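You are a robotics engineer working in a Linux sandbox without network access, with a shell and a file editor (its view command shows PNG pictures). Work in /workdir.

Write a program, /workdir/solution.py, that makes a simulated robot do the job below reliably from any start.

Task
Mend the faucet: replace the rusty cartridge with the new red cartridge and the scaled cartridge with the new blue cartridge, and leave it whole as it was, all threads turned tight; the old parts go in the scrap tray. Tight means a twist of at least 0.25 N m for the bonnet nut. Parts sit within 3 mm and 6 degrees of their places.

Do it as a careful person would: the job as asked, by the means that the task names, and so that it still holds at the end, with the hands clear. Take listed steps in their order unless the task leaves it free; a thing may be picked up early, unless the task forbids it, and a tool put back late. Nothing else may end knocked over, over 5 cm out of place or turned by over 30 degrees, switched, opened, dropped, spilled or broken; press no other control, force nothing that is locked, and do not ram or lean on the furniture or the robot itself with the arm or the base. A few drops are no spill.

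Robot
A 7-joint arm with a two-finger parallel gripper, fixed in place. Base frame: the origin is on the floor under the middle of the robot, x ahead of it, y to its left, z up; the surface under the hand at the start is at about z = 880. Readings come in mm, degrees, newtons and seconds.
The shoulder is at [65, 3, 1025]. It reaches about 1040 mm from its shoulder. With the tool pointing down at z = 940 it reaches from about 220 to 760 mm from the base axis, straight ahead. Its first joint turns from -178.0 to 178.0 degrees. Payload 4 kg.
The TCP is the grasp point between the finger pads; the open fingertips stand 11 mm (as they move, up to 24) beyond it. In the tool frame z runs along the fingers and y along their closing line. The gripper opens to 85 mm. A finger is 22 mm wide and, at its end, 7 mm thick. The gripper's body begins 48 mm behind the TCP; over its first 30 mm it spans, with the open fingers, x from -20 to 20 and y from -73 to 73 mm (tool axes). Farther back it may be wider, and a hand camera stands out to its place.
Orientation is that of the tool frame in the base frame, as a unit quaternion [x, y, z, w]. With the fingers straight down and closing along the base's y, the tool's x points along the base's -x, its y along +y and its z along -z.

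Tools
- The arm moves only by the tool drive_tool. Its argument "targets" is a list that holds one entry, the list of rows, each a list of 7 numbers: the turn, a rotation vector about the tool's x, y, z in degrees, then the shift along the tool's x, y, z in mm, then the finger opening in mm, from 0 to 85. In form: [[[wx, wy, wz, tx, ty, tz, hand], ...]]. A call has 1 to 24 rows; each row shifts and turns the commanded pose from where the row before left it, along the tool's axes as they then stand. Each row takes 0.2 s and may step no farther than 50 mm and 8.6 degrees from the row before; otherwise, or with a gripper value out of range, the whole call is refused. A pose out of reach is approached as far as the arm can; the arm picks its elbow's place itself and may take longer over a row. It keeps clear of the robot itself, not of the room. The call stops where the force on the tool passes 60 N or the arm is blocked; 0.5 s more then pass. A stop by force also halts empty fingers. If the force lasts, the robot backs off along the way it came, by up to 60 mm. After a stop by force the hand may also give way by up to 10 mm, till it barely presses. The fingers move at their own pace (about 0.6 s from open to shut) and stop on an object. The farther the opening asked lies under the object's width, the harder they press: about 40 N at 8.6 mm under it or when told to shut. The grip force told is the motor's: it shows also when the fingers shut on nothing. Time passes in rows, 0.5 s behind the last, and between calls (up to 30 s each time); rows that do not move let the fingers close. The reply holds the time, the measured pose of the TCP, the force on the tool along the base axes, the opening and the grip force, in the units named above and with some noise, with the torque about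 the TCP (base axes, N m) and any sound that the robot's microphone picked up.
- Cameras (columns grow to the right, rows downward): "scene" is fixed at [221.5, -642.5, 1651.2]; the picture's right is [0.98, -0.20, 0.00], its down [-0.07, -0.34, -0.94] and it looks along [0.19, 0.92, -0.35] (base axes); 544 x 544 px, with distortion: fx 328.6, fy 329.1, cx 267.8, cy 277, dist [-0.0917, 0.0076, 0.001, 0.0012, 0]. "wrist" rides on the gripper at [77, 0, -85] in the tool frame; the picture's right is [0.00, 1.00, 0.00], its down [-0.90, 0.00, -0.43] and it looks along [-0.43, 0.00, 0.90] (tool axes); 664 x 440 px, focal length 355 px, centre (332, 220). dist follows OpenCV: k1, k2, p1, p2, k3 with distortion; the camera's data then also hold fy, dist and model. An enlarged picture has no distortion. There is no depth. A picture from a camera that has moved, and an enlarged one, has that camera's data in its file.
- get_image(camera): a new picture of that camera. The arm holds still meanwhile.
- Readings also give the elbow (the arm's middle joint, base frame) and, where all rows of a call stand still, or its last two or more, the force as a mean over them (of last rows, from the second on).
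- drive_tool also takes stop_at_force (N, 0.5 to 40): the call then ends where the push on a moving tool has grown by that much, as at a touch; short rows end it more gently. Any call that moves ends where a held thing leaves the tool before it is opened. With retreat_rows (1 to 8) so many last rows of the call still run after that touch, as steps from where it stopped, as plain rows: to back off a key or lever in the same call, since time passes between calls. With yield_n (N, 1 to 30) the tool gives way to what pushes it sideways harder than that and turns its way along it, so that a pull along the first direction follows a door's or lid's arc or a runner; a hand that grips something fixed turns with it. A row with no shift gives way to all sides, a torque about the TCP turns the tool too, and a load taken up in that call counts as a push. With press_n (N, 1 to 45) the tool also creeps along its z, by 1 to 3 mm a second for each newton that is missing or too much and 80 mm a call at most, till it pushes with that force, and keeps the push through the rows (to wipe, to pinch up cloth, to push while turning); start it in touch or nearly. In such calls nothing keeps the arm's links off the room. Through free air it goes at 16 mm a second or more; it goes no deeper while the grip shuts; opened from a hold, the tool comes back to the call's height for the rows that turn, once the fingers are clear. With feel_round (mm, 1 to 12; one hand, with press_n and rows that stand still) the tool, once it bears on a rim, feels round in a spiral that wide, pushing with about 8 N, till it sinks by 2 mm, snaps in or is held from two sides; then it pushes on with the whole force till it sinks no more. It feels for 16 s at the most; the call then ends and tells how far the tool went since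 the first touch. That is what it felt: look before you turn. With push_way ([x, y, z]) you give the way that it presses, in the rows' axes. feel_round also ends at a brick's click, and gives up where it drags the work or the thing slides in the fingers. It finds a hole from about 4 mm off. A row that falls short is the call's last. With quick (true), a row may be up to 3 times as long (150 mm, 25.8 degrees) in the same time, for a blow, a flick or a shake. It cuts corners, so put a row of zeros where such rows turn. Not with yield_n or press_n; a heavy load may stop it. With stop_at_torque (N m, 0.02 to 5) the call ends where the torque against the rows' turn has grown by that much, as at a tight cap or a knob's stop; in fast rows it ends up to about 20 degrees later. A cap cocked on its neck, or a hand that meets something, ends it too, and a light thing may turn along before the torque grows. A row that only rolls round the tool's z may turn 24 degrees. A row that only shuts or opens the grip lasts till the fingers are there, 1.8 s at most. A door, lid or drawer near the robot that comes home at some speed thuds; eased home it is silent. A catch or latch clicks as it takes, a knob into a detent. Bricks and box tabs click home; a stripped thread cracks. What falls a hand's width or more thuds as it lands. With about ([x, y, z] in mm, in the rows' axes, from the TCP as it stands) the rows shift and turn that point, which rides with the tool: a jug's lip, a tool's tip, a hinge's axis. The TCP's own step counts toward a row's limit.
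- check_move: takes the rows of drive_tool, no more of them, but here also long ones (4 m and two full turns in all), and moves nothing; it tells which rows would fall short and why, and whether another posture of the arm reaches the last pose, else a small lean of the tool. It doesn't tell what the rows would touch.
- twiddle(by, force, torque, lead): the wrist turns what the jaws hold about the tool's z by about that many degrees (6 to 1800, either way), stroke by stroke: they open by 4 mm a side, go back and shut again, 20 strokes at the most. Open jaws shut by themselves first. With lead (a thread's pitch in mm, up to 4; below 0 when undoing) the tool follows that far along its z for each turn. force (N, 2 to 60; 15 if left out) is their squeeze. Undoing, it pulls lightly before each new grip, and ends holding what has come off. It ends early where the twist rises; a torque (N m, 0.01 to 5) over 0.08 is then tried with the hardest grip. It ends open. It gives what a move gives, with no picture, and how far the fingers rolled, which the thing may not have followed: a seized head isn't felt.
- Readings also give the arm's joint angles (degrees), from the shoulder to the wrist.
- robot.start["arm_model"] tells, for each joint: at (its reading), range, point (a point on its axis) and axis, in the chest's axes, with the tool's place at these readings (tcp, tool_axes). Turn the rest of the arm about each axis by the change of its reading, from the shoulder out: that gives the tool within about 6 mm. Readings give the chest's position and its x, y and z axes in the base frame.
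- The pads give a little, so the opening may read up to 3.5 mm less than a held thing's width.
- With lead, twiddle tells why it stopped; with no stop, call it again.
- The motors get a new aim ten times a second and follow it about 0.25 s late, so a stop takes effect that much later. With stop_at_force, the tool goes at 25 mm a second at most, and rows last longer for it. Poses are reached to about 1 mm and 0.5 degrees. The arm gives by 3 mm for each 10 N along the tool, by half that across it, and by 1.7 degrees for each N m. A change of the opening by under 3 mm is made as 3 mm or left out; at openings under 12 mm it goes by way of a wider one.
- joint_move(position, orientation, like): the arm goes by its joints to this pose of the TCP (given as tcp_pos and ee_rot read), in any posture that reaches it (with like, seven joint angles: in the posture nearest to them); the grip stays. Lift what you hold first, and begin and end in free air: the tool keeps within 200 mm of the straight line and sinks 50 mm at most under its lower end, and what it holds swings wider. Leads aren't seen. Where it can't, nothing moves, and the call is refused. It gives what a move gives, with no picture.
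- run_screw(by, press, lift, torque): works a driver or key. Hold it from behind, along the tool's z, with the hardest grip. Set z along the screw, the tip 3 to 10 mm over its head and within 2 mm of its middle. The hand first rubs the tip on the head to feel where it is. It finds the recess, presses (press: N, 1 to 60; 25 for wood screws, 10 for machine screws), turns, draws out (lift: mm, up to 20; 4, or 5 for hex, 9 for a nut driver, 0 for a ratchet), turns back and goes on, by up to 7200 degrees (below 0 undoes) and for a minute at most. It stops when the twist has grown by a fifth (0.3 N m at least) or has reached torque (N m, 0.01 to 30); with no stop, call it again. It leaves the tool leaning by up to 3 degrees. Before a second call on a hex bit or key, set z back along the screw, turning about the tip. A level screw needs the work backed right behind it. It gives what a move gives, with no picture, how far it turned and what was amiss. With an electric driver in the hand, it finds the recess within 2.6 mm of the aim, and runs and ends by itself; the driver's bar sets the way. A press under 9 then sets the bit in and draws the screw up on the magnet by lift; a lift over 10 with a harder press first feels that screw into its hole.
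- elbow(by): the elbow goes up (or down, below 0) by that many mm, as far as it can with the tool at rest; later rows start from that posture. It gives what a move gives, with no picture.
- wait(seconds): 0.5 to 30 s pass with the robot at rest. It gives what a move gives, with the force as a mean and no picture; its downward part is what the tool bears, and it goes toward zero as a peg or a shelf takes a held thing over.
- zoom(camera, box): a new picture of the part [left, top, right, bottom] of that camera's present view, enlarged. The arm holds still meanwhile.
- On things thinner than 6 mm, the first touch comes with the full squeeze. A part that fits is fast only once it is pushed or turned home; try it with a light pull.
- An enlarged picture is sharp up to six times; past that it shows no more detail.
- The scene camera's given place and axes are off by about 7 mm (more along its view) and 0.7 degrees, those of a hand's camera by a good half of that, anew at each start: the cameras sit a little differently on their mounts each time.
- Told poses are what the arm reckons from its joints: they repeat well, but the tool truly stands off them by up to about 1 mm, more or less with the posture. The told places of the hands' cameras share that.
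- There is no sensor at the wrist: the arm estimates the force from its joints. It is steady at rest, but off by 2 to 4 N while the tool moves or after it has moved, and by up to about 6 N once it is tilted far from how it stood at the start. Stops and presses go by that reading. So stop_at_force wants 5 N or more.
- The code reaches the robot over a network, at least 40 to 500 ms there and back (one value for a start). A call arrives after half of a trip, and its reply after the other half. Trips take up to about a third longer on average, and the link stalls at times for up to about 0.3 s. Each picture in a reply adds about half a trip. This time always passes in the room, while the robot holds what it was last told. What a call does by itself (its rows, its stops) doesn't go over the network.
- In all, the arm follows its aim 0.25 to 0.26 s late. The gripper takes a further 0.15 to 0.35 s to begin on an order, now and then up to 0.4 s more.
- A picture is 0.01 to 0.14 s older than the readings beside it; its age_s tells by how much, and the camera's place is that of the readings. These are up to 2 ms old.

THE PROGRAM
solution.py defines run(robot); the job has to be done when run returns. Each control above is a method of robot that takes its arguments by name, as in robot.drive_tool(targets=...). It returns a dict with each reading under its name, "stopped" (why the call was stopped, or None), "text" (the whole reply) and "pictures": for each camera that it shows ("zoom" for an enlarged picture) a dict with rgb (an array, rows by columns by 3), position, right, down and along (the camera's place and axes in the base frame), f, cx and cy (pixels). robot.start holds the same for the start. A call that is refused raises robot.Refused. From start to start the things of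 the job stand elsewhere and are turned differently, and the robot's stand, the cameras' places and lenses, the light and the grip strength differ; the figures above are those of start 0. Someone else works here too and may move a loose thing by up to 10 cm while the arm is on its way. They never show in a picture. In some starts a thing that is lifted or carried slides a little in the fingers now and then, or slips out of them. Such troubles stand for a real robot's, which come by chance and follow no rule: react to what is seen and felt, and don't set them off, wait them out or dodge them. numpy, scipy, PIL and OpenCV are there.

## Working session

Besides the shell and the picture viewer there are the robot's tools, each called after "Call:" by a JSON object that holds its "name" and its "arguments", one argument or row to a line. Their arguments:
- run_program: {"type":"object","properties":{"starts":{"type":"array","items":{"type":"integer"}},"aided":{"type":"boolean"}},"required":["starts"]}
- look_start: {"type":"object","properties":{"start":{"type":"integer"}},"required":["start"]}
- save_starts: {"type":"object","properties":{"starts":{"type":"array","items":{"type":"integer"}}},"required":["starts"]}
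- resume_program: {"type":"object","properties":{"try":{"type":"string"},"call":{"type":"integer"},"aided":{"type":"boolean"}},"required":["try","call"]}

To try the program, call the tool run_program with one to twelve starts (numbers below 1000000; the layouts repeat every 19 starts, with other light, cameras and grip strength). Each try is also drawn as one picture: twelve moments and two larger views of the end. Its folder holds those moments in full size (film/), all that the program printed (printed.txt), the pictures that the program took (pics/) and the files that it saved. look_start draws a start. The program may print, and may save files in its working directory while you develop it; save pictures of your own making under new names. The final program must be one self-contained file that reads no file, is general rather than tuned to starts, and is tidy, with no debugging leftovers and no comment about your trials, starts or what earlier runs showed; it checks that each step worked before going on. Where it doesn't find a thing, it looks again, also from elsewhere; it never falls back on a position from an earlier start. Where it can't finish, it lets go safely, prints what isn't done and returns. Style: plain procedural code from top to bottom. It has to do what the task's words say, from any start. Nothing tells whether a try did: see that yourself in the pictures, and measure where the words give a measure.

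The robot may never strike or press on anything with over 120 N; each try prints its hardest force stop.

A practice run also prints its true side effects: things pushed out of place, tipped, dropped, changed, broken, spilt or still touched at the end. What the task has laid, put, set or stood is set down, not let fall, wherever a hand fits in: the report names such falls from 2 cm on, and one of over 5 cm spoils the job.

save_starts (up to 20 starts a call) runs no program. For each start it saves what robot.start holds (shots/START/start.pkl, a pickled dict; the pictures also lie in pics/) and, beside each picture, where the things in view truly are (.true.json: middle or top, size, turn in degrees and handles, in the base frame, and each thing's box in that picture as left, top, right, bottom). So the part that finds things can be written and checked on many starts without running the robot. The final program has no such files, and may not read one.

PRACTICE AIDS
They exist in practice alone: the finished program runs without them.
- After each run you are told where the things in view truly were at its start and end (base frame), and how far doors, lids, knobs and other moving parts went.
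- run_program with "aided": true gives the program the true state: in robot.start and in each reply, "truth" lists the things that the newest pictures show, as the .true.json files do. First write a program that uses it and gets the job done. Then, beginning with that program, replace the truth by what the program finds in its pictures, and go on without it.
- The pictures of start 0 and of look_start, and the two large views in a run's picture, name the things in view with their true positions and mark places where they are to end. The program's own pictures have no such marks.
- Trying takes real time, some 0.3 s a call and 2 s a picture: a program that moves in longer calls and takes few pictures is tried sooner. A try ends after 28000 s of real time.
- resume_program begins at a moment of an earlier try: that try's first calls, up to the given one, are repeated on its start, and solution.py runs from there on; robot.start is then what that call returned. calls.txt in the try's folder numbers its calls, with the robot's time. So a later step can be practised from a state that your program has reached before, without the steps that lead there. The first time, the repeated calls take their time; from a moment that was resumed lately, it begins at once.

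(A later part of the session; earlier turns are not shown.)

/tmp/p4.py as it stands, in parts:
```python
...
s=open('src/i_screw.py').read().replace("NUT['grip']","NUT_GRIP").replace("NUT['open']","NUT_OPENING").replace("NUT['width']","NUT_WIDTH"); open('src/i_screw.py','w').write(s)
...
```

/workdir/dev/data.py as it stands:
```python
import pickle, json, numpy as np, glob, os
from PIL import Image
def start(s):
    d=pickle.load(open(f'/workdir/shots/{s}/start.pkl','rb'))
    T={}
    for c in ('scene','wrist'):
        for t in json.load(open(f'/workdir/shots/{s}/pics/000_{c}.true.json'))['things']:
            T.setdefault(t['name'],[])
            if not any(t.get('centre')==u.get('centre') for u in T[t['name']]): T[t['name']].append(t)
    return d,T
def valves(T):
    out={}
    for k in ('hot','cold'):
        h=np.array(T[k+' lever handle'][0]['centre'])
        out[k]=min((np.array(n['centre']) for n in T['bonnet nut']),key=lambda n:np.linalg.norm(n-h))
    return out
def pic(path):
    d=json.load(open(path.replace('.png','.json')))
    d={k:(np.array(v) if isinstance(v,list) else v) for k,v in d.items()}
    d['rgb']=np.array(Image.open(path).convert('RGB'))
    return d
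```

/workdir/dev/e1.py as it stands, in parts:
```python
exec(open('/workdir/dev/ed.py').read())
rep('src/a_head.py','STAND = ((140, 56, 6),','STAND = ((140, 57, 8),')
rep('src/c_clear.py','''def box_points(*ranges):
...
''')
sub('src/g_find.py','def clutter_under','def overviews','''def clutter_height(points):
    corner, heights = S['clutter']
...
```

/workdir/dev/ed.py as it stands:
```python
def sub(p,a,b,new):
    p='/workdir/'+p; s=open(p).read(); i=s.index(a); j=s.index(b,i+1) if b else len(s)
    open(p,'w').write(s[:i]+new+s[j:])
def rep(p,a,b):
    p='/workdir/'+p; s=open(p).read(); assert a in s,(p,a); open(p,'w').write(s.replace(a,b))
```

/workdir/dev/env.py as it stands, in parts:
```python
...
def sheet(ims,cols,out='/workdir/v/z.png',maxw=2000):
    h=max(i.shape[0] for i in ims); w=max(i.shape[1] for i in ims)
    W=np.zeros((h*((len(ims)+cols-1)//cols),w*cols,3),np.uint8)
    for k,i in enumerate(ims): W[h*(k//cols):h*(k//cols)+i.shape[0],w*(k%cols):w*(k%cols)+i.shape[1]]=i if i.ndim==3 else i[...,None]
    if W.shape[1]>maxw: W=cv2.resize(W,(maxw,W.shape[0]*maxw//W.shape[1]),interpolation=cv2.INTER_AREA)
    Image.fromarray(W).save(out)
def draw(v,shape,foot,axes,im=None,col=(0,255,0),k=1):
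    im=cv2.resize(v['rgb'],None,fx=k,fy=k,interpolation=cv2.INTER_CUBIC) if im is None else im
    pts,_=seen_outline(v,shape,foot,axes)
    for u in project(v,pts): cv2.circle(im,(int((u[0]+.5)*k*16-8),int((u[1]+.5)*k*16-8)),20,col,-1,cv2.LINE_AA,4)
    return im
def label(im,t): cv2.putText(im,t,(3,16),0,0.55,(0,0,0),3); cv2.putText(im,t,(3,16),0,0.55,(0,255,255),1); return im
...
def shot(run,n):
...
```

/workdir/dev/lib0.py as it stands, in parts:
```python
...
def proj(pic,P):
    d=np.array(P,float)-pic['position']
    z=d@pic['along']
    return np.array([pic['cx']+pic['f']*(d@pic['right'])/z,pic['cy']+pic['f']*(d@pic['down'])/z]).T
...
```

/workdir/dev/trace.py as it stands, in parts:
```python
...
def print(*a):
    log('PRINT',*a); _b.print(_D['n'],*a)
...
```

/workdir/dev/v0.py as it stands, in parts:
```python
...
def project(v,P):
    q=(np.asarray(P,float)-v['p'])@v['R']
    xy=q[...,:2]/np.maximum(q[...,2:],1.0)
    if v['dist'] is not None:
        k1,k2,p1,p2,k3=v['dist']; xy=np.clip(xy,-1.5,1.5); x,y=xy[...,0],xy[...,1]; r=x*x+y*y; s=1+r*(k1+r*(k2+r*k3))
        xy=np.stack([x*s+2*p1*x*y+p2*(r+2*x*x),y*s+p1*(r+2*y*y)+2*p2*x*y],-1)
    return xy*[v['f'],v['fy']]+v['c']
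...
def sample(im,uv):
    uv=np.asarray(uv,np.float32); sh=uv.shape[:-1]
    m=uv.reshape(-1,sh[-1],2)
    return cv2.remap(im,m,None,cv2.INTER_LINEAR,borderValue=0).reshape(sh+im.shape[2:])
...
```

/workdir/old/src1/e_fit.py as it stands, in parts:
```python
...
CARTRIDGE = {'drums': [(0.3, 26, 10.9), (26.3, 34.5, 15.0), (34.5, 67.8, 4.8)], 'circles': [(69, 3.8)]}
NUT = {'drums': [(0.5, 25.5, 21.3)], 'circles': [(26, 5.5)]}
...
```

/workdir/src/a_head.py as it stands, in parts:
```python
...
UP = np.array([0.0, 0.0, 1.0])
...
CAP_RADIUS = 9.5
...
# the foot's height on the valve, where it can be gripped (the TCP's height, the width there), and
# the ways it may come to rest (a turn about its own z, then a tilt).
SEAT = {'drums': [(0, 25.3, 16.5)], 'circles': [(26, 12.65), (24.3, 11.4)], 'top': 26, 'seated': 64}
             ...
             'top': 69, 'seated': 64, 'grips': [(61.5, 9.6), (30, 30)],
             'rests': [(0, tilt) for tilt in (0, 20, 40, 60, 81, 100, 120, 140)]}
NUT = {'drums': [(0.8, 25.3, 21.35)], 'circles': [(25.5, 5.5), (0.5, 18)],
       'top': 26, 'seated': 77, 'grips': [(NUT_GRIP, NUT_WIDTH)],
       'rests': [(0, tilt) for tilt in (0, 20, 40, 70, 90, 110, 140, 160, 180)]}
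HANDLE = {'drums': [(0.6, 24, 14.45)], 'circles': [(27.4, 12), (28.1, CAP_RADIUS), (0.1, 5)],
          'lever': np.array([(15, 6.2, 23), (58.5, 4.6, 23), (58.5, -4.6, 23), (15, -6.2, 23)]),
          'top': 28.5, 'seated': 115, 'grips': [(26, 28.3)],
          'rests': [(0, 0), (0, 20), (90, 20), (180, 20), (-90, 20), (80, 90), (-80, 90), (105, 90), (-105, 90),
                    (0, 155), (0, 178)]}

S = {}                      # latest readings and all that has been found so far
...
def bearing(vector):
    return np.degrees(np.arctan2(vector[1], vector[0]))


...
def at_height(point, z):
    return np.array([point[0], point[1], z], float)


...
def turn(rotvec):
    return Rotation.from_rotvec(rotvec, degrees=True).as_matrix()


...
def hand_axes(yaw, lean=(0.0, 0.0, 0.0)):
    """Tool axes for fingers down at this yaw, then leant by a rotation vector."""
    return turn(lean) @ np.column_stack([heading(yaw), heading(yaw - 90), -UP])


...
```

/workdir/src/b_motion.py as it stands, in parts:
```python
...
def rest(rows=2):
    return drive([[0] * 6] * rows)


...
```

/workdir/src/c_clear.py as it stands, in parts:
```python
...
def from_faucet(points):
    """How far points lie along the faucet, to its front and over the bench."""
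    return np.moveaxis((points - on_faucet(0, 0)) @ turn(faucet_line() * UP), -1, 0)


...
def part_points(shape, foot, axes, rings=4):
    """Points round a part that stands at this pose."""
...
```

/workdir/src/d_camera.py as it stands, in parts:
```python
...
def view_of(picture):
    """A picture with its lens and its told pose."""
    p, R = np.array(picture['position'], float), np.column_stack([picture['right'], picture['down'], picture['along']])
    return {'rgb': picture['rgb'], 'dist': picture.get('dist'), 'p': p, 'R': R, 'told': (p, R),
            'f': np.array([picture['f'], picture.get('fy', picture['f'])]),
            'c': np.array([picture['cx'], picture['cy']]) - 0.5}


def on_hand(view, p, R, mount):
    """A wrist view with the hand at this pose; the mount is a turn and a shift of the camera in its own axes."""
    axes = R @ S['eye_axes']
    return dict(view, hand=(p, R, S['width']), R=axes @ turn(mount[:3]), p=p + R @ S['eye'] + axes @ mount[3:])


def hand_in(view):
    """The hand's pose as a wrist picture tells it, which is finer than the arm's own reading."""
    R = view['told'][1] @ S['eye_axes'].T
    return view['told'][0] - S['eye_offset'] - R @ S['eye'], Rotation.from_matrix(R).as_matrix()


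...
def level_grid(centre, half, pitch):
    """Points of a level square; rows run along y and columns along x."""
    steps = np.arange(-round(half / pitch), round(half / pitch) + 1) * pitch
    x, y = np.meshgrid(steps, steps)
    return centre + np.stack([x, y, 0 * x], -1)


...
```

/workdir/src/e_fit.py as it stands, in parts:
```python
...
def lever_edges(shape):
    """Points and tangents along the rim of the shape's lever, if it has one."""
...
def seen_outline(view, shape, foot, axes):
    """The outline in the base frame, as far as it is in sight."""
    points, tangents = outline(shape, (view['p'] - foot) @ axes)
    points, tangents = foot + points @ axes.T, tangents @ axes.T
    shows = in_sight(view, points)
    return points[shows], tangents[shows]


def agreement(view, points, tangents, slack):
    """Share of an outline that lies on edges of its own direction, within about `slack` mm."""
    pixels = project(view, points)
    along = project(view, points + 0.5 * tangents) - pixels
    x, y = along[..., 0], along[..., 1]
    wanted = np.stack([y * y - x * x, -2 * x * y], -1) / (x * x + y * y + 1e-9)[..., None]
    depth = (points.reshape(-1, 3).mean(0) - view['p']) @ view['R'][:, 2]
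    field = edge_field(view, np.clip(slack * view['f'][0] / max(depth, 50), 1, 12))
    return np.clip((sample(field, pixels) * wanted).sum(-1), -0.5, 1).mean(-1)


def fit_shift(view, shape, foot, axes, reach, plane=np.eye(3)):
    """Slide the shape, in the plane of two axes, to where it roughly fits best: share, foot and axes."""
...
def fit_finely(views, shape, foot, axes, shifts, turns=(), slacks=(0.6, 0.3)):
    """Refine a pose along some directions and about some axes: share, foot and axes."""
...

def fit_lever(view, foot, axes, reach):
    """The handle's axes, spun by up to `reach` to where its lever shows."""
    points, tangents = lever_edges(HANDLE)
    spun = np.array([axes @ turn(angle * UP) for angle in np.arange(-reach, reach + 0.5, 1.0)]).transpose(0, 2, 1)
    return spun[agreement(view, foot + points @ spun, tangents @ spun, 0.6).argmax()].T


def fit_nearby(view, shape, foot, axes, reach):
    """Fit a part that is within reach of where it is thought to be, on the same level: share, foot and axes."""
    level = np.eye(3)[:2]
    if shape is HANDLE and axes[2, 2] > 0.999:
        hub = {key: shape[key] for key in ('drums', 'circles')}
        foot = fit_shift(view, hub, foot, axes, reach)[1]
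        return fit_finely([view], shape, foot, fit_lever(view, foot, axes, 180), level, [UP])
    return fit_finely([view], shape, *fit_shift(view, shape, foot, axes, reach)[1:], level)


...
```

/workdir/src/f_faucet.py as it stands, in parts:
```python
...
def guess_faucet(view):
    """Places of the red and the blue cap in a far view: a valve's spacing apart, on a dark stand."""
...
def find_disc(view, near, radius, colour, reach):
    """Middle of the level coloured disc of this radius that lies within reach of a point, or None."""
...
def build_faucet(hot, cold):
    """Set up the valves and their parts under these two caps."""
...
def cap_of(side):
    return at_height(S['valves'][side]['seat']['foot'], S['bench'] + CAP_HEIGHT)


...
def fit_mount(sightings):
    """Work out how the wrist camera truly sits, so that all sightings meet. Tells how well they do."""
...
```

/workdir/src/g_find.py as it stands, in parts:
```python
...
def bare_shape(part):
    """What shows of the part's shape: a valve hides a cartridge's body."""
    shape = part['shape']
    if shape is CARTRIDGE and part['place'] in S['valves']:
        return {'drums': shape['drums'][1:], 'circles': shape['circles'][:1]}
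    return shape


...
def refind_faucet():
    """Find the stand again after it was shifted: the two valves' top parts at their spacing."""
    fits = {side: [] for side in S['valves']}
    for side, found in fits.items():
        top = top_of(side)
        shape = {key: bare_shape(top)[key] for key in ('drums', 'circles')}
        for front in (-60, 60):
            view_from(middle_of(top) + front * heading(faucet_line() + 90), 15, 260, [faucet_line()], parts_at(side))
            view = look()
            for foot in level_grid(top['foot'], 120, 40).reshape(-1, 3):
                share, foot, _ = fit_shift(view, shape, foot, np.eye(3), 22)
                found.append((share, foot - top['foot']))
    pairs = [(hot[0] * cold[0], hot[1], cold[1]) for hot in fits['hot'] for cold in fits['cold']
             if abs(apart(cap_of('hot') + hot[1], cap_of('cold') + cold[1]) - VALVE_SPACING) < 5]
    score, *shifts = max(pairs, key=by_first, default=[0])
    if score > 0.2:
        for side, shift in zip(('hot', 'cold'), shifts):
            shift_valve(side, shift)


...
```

```bash
cd /workdir && cat > dev/p2.py <<'E'
"collect identify cases for handles into /tmp/idcases.pkl"
exec(open('/workdir/dev/env.py').read())
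import re
C=[]
for d in sorted(glob.glob('/workdir/runs/0[3-5]*/log.txt')):
    run=d.split('/')[-2]
    if int(run[:3])<36: continue
    try: M=pickle.load(open(d[:-7]+'meta.pkl','rb'))
    except Exception: continue
    for l in open(d):
        m=re.match(r'\s*(\d+)\s+\d+\s+identify (\w+ handle) \[(.*?)\] -> (\w+) (\w+) T(\[.*?\]) yaw(\S+) tilt(\S+)',l)
        if not m: continue
        n=int(m[1]); ks=[k for k in M if k<=n][-3:]
        try: vs=[shot(run,k)[0] for k in ks]
        except Exception as e: print(run,n,e); continue
        spot=np.array(m[3].split(),float)
        if any(np.linalg.norm(c['spot']-spot)<15 and c['run']==run for c in C): continue
        C.append(dict(run=run,n=n,views=vs,spot=spot,bench=S['bench'],T=(eval(m[6]),float(m[7]),float(m[8]))))
def untraced(run,hot,cold,sets):
    P=f'/workdir/runs/{run}/pics/'
    def load(n,f=None):
        v=view_of(data.pic(glob.glob(P+'%03d_*.png'%n)[0])); p,R=hand_in(v); v['reading']=(p,R); S['width']=85
        return on_hand(v,p,R,S['mount'])
    v=view_of(data.pic(P+'000_wrist.png')); R=hand_axes(180)
    S.update(mount=np.zeros(6),bench=879.9,eye=np.array([77.,0,-85]),eye_offset=np.zeros(3),eye_axes=np.column_stack([[0,1,0],[-.9031,0,-.4295],[-.4295,0,.9031]]))
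    build_faucet(np.array([*hot,0.]),np.array([*cold,0.])); sg=[]
    ns=sorted(int(os.path.basename(f).split('_')[0]) for f in glob.glob(P+'*_wrist.png'))
    for n in [n for n in ns if 5<n<56]:
        v=load(n)
        for i,side in enumerate(S['valves']):
            c=find_disc(v,cap_of(side),CAP_RADIUS,S['valves'][side]['colour'],25)
            if c is not None: sg.append((i,v,project(v,c)))
    print(run,len(sg),fit_mount(sg),S['mount'])
    for ks,spot,T in sets: C.append(dict(run=run,n=ks[-1],views=[load(k) for k in ks],spot=np.array(spot,float),bench=S['bench'],T=T))
untraced('058_start1409',(581.6,25),(378.4,25),[((435,437,440),(512,-38,898),([507,-32,912],-89,90))])
untraced('058_start1401',(531.6,175),(328.4,175),[((890,892,894),(350,122,898),([0,0,0],0,90)),((1084,1085,1088),(355,125,902),([0,0,0],0,90))])
for c in C:
    for v in c['views']: v.pop('edges',0)
pickle.dump(C,open('/tmp/idcases.pkl','wb')); print(len(C))
E
python3 dev/p2.py
cat > dev/p3.py <<'E'
import sys,glob,pickle,time,os
exec(''.join(open(f).read() for f in sorted(glob.glob(f'/workdir/{sys.argv[1]}/[a-y]_*.py'))))
np.set_printoptions(precision=2,suppress=True,linewidth=200)
C=pickle.load(open('/tmp/idcases.pkl','rb')); out=[]
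for k,c in enumerate(C):
    t=time.process_time(); sp=c['spot']
    lv=c['bench']+(115+np.arange(0,31,3) if sp[2]>1000 else np.array([0,8] if '058' in c['run'] or c['T'][0][2]>897 else [0]))
    share,foot,ax=fit_anyhow(c['views'],HANDLE,sp,lv)
    P=part_points(HANDLE,foot,ax); mid=(P.min(0)+P.max(0))/2
    print(k,c['run'],c['n'],'%.2f'%share,'d %.0f'%np.linalg.norm(mid-c['T'][0]),'yaw %.0f/%.0f tilt %.0f/%.0f'%(bearing(ax[:,0]),c['T'][1],np.degrees(np.arccos(ax[2,2])),c['T'][2]),'up %.2f'%ax[2,0],'cpu %.0f'%(time.process_time()-t),flush=True)
    out.append((share,foot,ax)); [v.pop('edges',0) for v in c['views']]
pickle.dump(out,open('/tmp/id_%s.pkl'%os.path.basename(sys.argv[1]),'wb'))
E
cat > /tmp/e3.py <<'E'
exec(open('/workdir/dev/ed.py').read())
sub('src/e_fit.py','def fit_nearby(',None,'''def hub_of(shape):
    """The round portion of a shape."""
    return {key: shape[key] for key in ('drums', 'circles', 'top')}


def fit_nearby(view, shape, foot, axes, reach):
    """Fit a part that is within reach of where it is thought to be, on the same level: share, foot and axes."""
    level = np.eye(3)[:2]
    if shape is HANDLE and axes[2, 2] > 0.999:
        foot = fit_shift(view, hub_of(shape), foot, axes, reach)[1]
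        return fit_finely([view], shape, foot, fit_lever([view], foot, axes), level, [UP])
    return fit_finely([view], shape, *fit_shift(view, shape, foot, axes, reach)[1:], level)


def fit_anyhow(views, shape, spot, levels):
    """Fit a part near the spot at any tilt, its round portion down at one of the levels: share, foot and axes."""
    shifts = np.vstack([level_grid(level * UP, 24, 2.4).reshape(-1, 3) for level in levels])
    hub, fits = hub_of(shape), []
    for tilt in shape['tilts']:
        rough = []
        for yaw in range(0, 360, 10) if tilt % 180 else [0]:
            axes = Rotation.from_euler('yz', [tilt, yaw], degrees=True).as_matrix()
            points = part_points(hub, np.zeros(3), axes)
            foot = at_height(spot - axes[:, 2] * min(shape['top'] / 2, 25), -points[:, 2].min())
            shares = np.zeros(len(shifts))
            for view in views:
                points, tangents = seen_outline(view, hub, foot + shifts.mean(0), axes)
                if len(points) >= 30:
                    shares += agreement(view, points[::3] + (shifts - shifts.mean(0))[:, None], tangents[::3], 1.5)
            rough.append((shares.max(), foot + shifts[shares.argmax()], axes))
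        fits += sorted(rough, key=lambda fit: -fit[0])[:3]
    fits = [fit_finely(views, hub, foot, axes, np.eye(3), axes.T[:2], (1.2, 0.6, 0.3))
            for _, foot, axes in sorted(fits, key=lambda fit: -fit[0])[:14]]
    if shape is HANDLE:
        poses = [(foot, axes) for _, foot, axes in sorted(fits, key=lambda fit: -fit[0])[:5]]
        poses += [(foot + shape['top'] * axes[:, 2], axes * [1, -1, -1]) for foot, axes in poses]
        fits = [fit_finely(views, shape, foot, fit_lever(views, foot, axes), np.eye(3), np.eye(3), (1.2, 0.6, 0.3))
                for foot, axes in poses]
    return max(fits, key=by_first)


''')
sub('src/e_fit.py','def fit_lever(','def hub_of(','''def fit_lever(views, foot, axes):
    """The handle's axes, spun to where its lever shows."""
    points, tangents = lever_edges(HANDLE)
    spun = np.array([axes @ turn(angle * UP) for angle in range(360)]).transpose(0, 2, 1)
    return spun[sum(agreement(view, foot + points @ spun, tangents @ spun, 0.6) for view in views).argmax()].T


''')
rep('src/a_head.py',"""# the ways it may come to rest (a turn about its own z, then a tilt).""","""# the tilts at which it may come to rest.""")
rep('src/a_head.py',"""'rests': [(0, tilt) for tilt in (0, 20, 40, 60, 81, 100, 120, 140)]}""","""'tilts': (0, 20, 40, 60, 81, 100, 120, 140)}""")
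rep('src/a_head.py',"""'rests': [(0, tilt) for tilt in (0, 20, 40, 70, 90, 110, 140, 160, 180)]}""","""'tilts': (0, 20, 40, 70, 90, 110, 140, 160, 180)}""")
rep('src/a_head.py',"""'rests': [(0, 0), (0, 20), (90, 20), (180, 20), (-90, 20), (80, 90), (-80, 90), (105, 90), (-105, 90),
                    (0, 155), (0, 178)]}""","""'tilts': (0, 20, 45, 70, 90, 110, 135, 160, 180)}""")
rep('src/g_find.py',"""        shape = {key: bare_shape(top)[key] for key in ('drums', 'circles')}
""","""        shape = hub_of(bare_shape(top))
""")
rep('src/g_find.py',"""return {'drums': shape['drums'][1:], 'circles': shape['circles'][:1]}""","""return dict(shape, drums=shape['drums'][1:], circles=shape['circles'][:1])""")
E
python3 /tmp/e3.py; (timeout 560 python3 dev/p3.py old/src_058 > /tmp/o1 & timeout 560 python3 dev/p3.py src > /tmp/o2; wait; paste /tmp/o1 <(cut -d' ' -f4- /tmp/o2))
```

```text
036_start5 611 list index out of range
036_start6 150 list index out of range
037_start24 787 list index out of range
037_start24 821 list index out of range
037_start24 858 list index out of range
037_start24 899 list index out of range
037_start24 937 list index out of range
037_start24 973 list index out of range
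037_start24 1008 list index out of range
037_start24 1044 list index out of range
037_start24 1090 list index out of range
037_start24 1125 list index out of range
037_start24 1164 list index out of range
039_start24 791 list index out of range
039_start24 824 list index out of range
039_start24 862 list index out of range
039_start24 895 list index out of range
039_start24 953 list index out of range
039_start24 983 list index out of range
039_start24 1062 list index out of range
039_start24 1098 list index out of range
044_start10 146 list index out of range
044_start10 181 list index out of range
044_start12 138 list index out of range
044_start12 523 list index out of range
044_start12 555 list index out of range
044_start19 138 list index out of range
044_start19 174 list index out of range
044_start19 208 list index out of range
044_start19 231 list index out of range
044_start19 264 list index out of range
044_start19 616 list index out of range
044_start19 651 list index out of range
044_start24 143 list index out of range
044_start8 129 list index out of range
044_start8 160 list index out of range
045_start62 414 list index out of range
045_start65 403 list index out of range
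045_start70 802 list index out of range
058_start1409 16 0.618723499177237 [-0.31  0.22  0.37  2.96  1.47 -4.89]
058_start1401 17 0.4868948489915702 [-0.25 -0.04 -0.    3.11  2.73 -0.34]
8
0 046_start75 172 0.70 d 3 yaw 115/-64 tilt 0/0 up -0.00 cpu 9	0.70 d 3 yaw 115/-64 tilt 0/0 up -0.00 cpu 7
1 046_start77 505 0.78 d 4 yaw 102/102 tilt 0/0 up -0.01 cpu 9	0.78 d 4 yaw 102/102 tilt 0/0 up -0.01 cpu 6
2 057_start1307 1126 0.51 d 5 yaw -78/-79 tilt 90/90 up -0.18 cpu 9	0.51 d 5 yaw -78/-79 tilt 89/90 up -0.19 cpu 6
3 057_start1307 1165 0.55 d 5 yaw -80/-81 tilt 89/90 up -0.19 cpu 8	0.55 d 5 yaw -80/-81 tilt 89/90 up -0.19 cpu 6
4 057_start1307 1198 0.54 d 6 yaw -30/-31 tilt 90/90 up -0.18 cpu 7	0.51 d 5 yaw -30/-31 tilt 90/90 up -0.28 cpu 6
5 058_start1409 440 0.33 d 20 yaw 177/-89 tilt 104/90 up -0.13 cpu 11	0.50 d 24 yaw 93/-89 tilt 88/90 up 0.80 cpu 7
6 058_start1401 894 0.50 d 963 yaw 148/0 tilt 53/90 up -0.56 cpu 13	0.50 d 980 yaw 34/0 tilt 53/90 up -0.58 cpu 8
7 058_start1401 1088 0.50 d 984 yaw 176/0 tilt 90/90 up -0.13 cpu 13	0.54 d 974 yaw 175/0 tilt 62/90 up -0.09 cpu 8
```

```bash
cd /workdir && cat > dev/p4.py <<'E'
exec(open('/workdir/dev/env.py').read())
C=pickle.load(open('/tmp/idcases.pkl','rb')); A=pickle.load(open('/tmp/id_src.pkl','rb')); ims=[]
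for k in map(int,sys.argv[1:]):
    s,foot,ax=A[k]; print(k,foot,ax[:,2],ax[:,0])
    for v in C[k]['views']:
        im=draw(v,HANDLE,foot,ax,k=2); u=project(v,foot+14*ax[:,2]+15*ax[:,0])*2
        x,y=int(np.clip(u[0]-300,0,im.shape[1]-600)),int(np.clip(u[1]-200,0,im.shape[0]-400)); ims.append(im[y:y+400,x:x+600])
sheet(ims,3,'/tmp/a.png')
E
python3 dev/p4.py 5 6 7
```

```text
5 [516.17 -43.5  894.55] [1.   0.   0.03] [-0.03  0.6   0.8 ]
6 [358.89 123.26 892.98] [-0.01  0.79  0.61] [ 0.67  0.46 -0.58]
7 [356.2  117.57 898.24] [0.04 0.88 0.47] [-0.99  0.09 -0.09]
```

View /tmp/a.png

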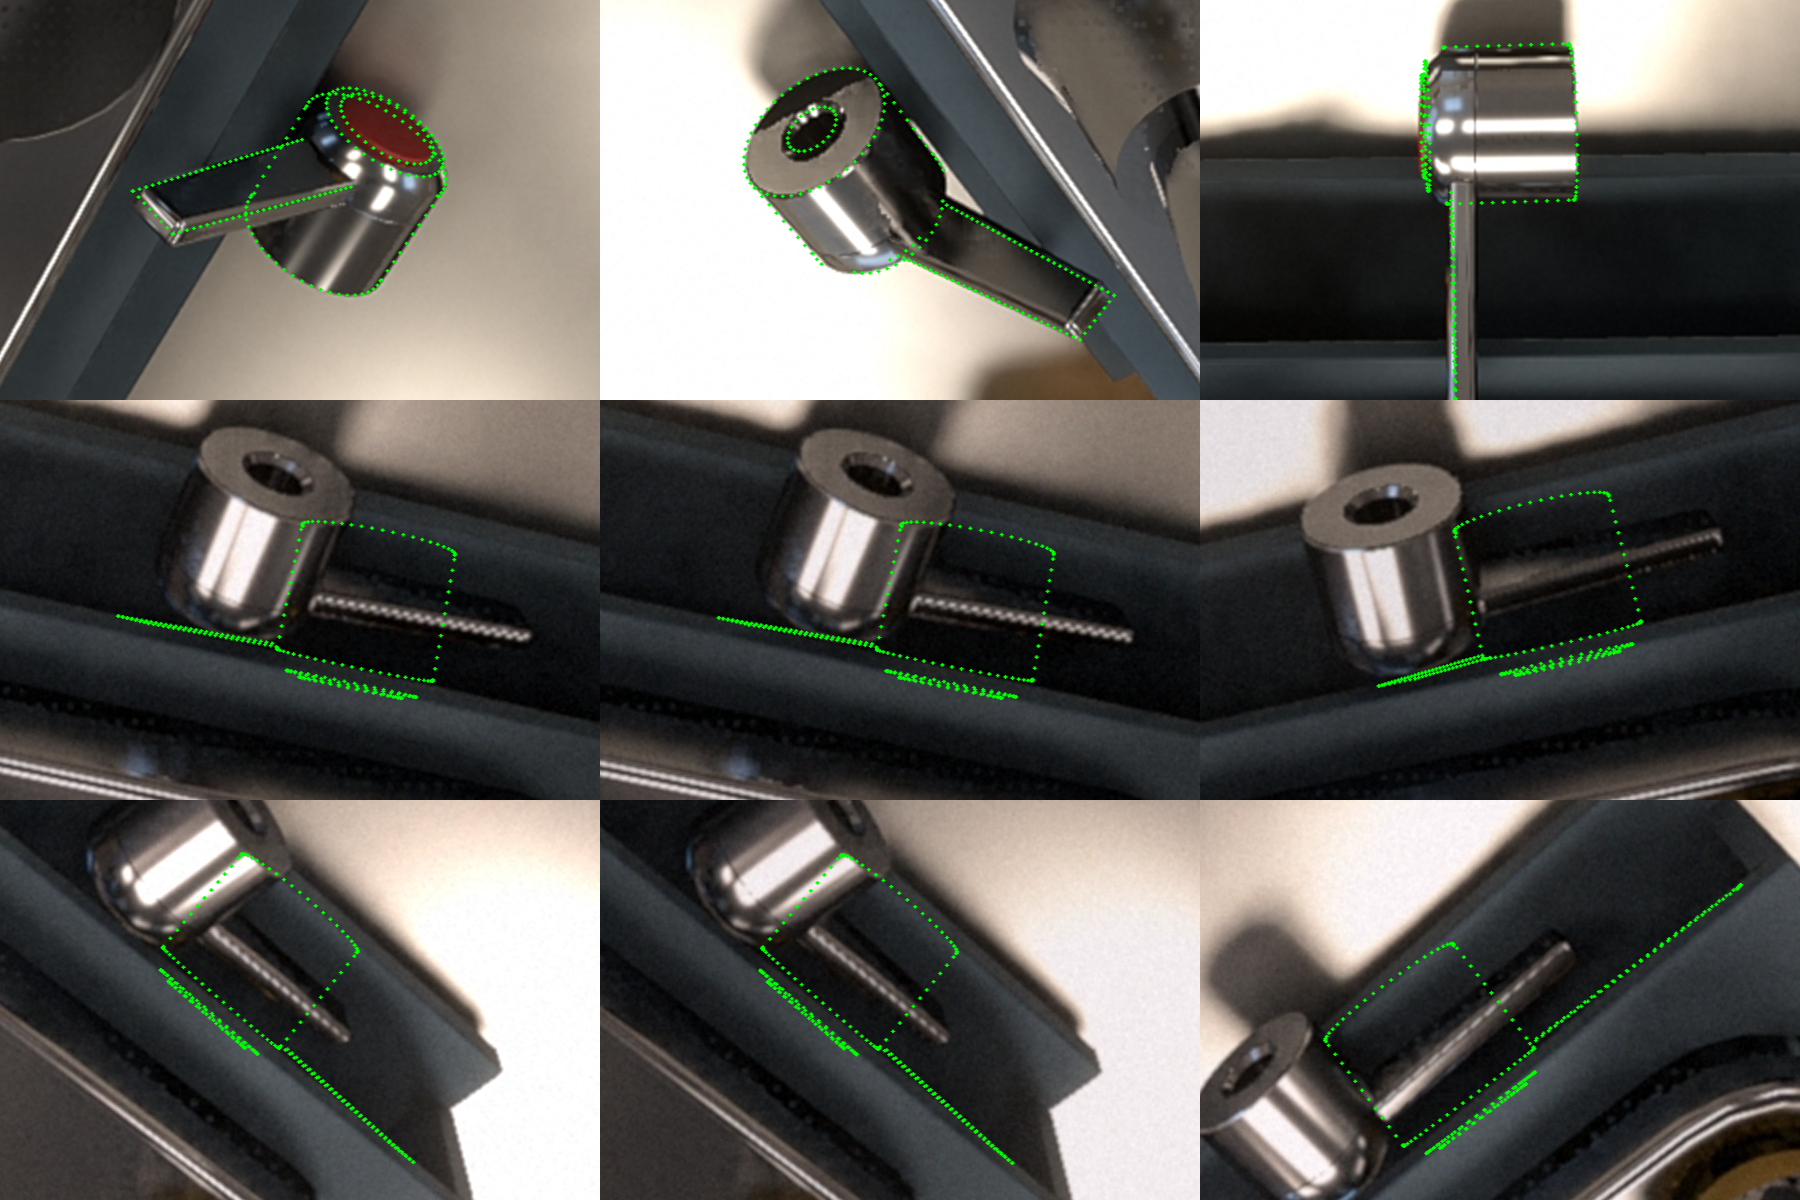

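```bash
cd /workdir && cat > dev/p5.py <<'E'
"collect identify triples from any runs"
exec(open('/workdir/dev/env.py').read())
C=[]
def collect(run,hot,cold):
    P=f'/workdir/runs/{run}/pics/'
    def load(n):
        v=view_of(data.pic(glob.glob(P+'%03d_*.png'%n)[0])); p,R=hand_in(v); v['reading']=(p,R); S['width']=85
        return on_hand(v,p,R,S['mount'])
    S.update(mount=np.zeros(6),bench=879.9,eye=np.array([77.,0,-85]),eye_offset=np.zeros(3),eye_axes=np.column_stack([[0,1,0],[-.9031,0,-.4295],[-.4295,0,.9031]]))
    fs=sorted((int(os.path.basename(f).split('_')[0]),f) for f in glob.glob(P+'*.json'))
    zs=[]
    for n,f in fs:
        d=json.load(open(f)); A=np.column_stack([d['right'],d['down'],d['along']]); R=A@S['eye_axes'].T
        zs.append((n,'zoom' in f,np.array(d['position']),R@[np.sin(np.radians(32)),0,-np.cos(np.radians(32))],d['f']))
    T=[]; i=0
    while i<len(zs)-2:
        t=zs[i:i+3]; ok=None
        if all(z[1] for z in t):
            import itertools
            for ds in itertools.product((240,280,320),repeat=3):
                pts=np.array([z[2]-d*z[3] for z,d in zip(t,ds)])
                if np.ptp(pts,axis=0).max()<7 and all(abs(z[4]/(440/160*d)-1)<0.12 for z,d in zip(t,ds)): ok=pts.mean(0)
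        if ok is None: i+=1
        else:
            if all(np.linalg.norm(ok-s)>9 for _,s in T): T.append(([z[0] for z in t],ok))
            i+=3
    if not T: return
    if hot is None:
        v=load([n for n,f in fs if 'wrist' in f and n>3][0]); g=guess_faucet(view_of(data.pic(P+'002_scene.png')))+guess_faucet(view_of(data.pic(P+'003_wrist.png')))
        hot=find_disc(v,g[0][0],CAP_RADIUS,'red',60)[:2]; cold=find_disc(v,g[0][1],CAP_RADIUS,'blue',60)[:2]
    build_faucet(np.array([*hot,0.]),np.array([*cold,0.])); sg=[]
    for n in [n for n,f in fs if 5<n<56 and 'wrist' in f]:
        v=load(n)
        for i,side in enumerate(S['valves']):
            c=find_disc(v,cap_of(side),CAP_RADIUS,S['valves'][side]['colour'],25)
            if c is not None: sg.append((i,v,project(v,c)))
    print(run,len(T),len(sg),round(fit_mount(sg),2))
    for ks,spot in T: C.append(dict(run=run,n=ks[-1],views=[load(k) for k in ks],spot=spot,bench=S['bench'],caps=(cap_of('hot'),cap_of('cold')),loc=from_faucet(spot)))
for d in sorted(glob.glob('/workdir/runs/04[7]*')+glob.glob('/workdir/runs/05[4678]*')):
    if os.path.exists(d+'/pics/002_scene.png'):
        try: collect(os.path.basename(d),None,None)
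        except Exception as e: print(d,repr(e))
pickle.dump(C,open('/tmp/idcases.pkl','wb')); print(len(C))
ims=[]
for k,c in enumerate(C):
    v=c['views'][0]; im=v['rgb'].copy(); u=project(v,c['spot']); cv2.circle(im,(int(u[0]),int(u[1])),66,(0,255,0),2)
    ims.append(label(cv2.resize(im[:,112:552],(200,200),interpolation=cv2.INTER_AREA),'%d %s z%.0f'%(k,c['run'][-4:],c['loc'][2])))
sheet(ims,10,'/tmp/a.png')
E
python3 dev/p5.py
```

```text
047_start1200 1 18 0.58
047_start1205 1 16 0.67
047_start1207 2 17 0.48
047_start1209 3 17 0.73
047_start1210 2 17 0.61
054_start1308 1 17 0.74
054_start1322 1 15 0.61
057_start1200 2 18 0.64
057_start1307 5 15 0.54
057_start1308 2 17 0.6
058_start1401 3 17 0.49
058_start1408 2 17 0.61
058_start1409 15 16 0.62
058_start1410 14 14 0.53
54
```

View /tmp/a.png

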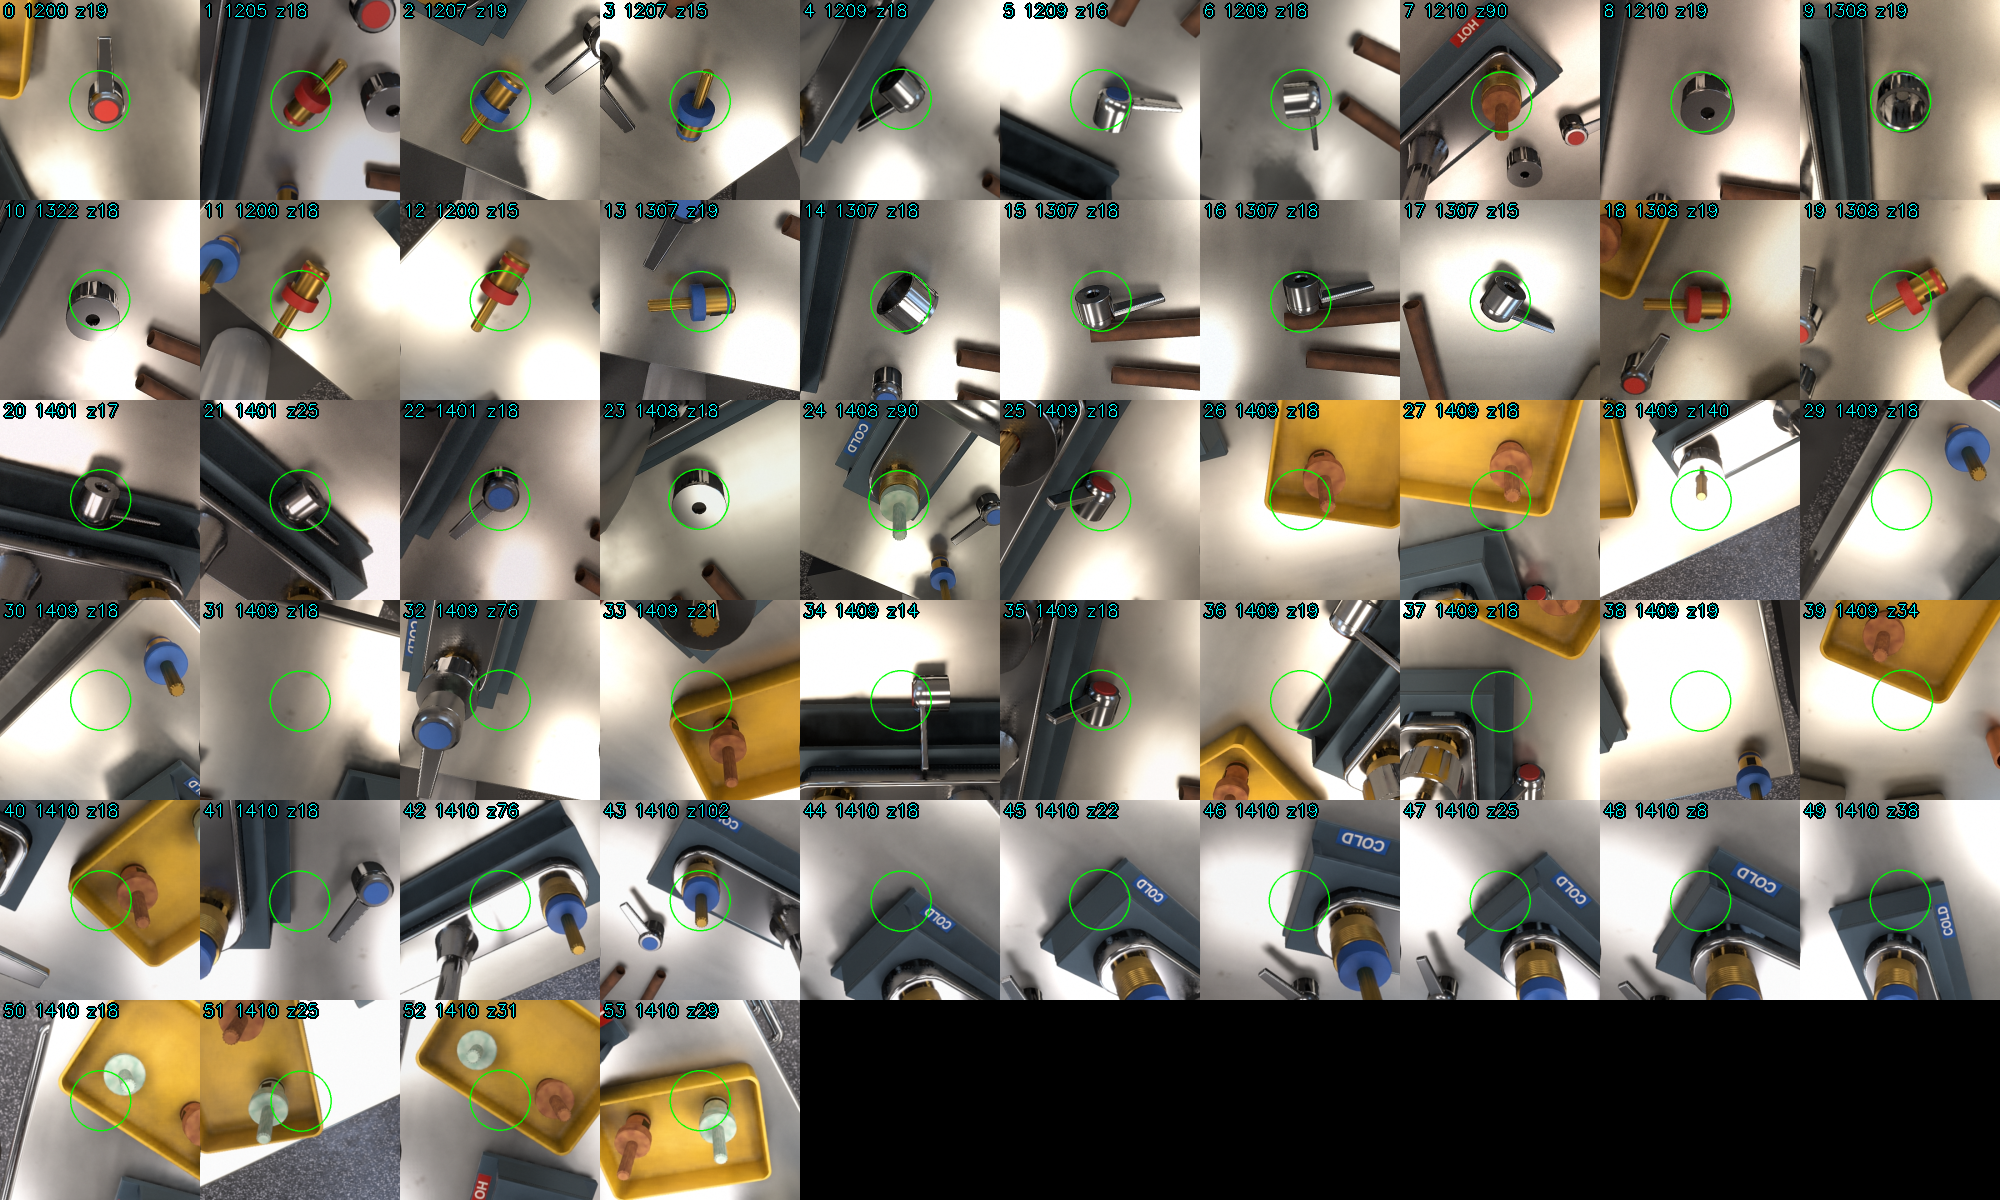

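```bash
cd /workdir && cat > /tmp/e4.py <<'E'
exec(open('/workdir/dev/ed.py').read())
rep('src/e_fit.py','''    """Share of an outline that lies on edges of its own direction, within about `slack` mm."""''','''    """Share of an outline on edges of its own direction, within about `slack` mm. In a doubtful view, edges that
    all run one way count for less."""''')
rep('src/e_fit.py','''    return np.clip((sample(field, pixels) * wanted).sum(-1), -0.5, 1).mean(-1)
''','''    found = np.clip((sample(field, pixels) * wanted).sum(-1), -0.5, 1)
    one_way = np.linalg.norm((found[..., None] * wanted).mean(-2), axis=-1)
    return found.mean(-1) - view.get('doubt', 0) * one_way
''')
E
python3 /tmp/e4.py
cat > dev/p6.py <<'E'
import sys,glob,pickle,time,os
exec(''.join(open(f).read() for f in sorted(glob.glob('/workdir/src/[a-y]_*.py'))))
np.set_printoptions(precision=2,suppress=True,linewidth=200)
C=pickle.load(open('/tmp/idcases.pkl','rb')); doubt=float(sys.argv[1]); out={}
L=[('H',1,[0,4,5,6,15,16,17,20,21,22,25,34,35]),('C',1,[1,2,3,11,12,13,18,19]),('N',1,[8,9,10,14,23]),('H',0,[26,27,32,33,36,37,41,42,44,45,46,48]),('N',0,[40,41,42,44,45,46,47,48,49,51,36,37])]
for sh,pos,ks in L:
    row=[]; t=time.process_time()
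    for k in ks:
        c=C[k]; shape={'H':HANDLE,'C':CARTRIDGE,'N':NUT}[sh]; a,f,h=c['loc']
        lv=c['bench']+np.array([42,47,52,57,62] if h>45 else [0,4,8] if abs(f)<75 and abs(a)<160 else [0])
        vs=[dict(v,doubt=doubt) for v in c['views']]
        r=fit_anyhow(vs,shape,c['spot'],lv); out[sh,k]=r
        row.append('%d:%.2f/%.0f'%(k,r[0],np.degrees(np.arccos(r[2][2,2]))))
    print(doubt,sh,pos,' '.join(row),'cpu %.0f'%((time.process_time()-t)/len(ks)),flush=True)
pickle.dump(out,open('/tmp/id_%s.pkl'%sys.argv[1],'wb'))
E
(timeout 570 python3 dev/p6.py 0 > /tmp/o1 & timeout 570 python3 dev/p6.py 0.7 > /tmp/o2; wait; cat /tmp/o1 /tmp/o2)
```

```text
0.0 H 1 0:0.74/1 4:0.52/90 5:0.50/90 6:0.53/90 15:0.51/89 16:0.55/89 17:0.51/90 20:0.45/90 21:0.59/112 22:0.72/1 25:0.50/88 34:0.54/91 35:0.47/89 cpu 9
0.0 C 1 1:0.51/80 2:0.56/80 3:0.60/80 11:0.53/80 12:0.54/80 13:0.58/80 18:0.52/80 19:0.49/80 cpu 6
0.0 N 1 8:0.75/0 9:0.72/180 10:0.80/0 14:0.50/89 23:0.83/0 cpu 5
0.0 H 0 26:0.32/177 27:0.31/108 32:0.33/113 33:0.39/120 36:0.43/110 37:0.37/102 41:0.27/89 42:0.32/63 44:0.54/49 45:0.52/123 46:0.27/97 48:0.33/104 cpu 12
0.0 N 0 40:0.31/64 41:0.25/118 42:0.23/113 44:0.49/53 45:0.43/56 46:0.26/114 47:0.56/64 48:0.50/107 49:0.57/123 51:0.24/94 36:0.46/117 37:0.39/70 cpu 10
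0.7 H 1 0:0.59/0 4:0.32/90 5:0.33/90 6:0.34/90 15:0.33/89 16:0.35/89 17:0.37/90 20:0.30/94 21:0.28/153 22:0.59/1 25:0.31/88 34:0.33/90 35:0.32/89 cpu 9
0.7 C 1 1:0.48/80 2:0.53/80 3:0.54/80 11:0.49/80 12:0.50/80 13:0.53/80 18:0.49/80 19:0.45/80 cpu 6
0.7 N 1 8:0.72/0 9:0.69/180 10:0.77/0 14:0.45/89 23:0.81/1 cpu 5
0.7 H 0 26:0.26/177 27:0.26/177 32:0.16/53 33:0.19/127 36:0.18/31 37:0.14/66 41:0.13/90 42:0.12/72 44:0.19/105 45:0.17/37 46:0.12/19 48:0.15/90 cpu 11
0.7 N 0 40:0.18/144 41:0.14/84 42:0.14/41 44:0.21/71 45:0.21/70 46:0.16/159 47:0.18/64 48:0.15/159 49:0.18/66 51:0.15/29 36:0.15/112 37:0.11/81 cpu 10
```

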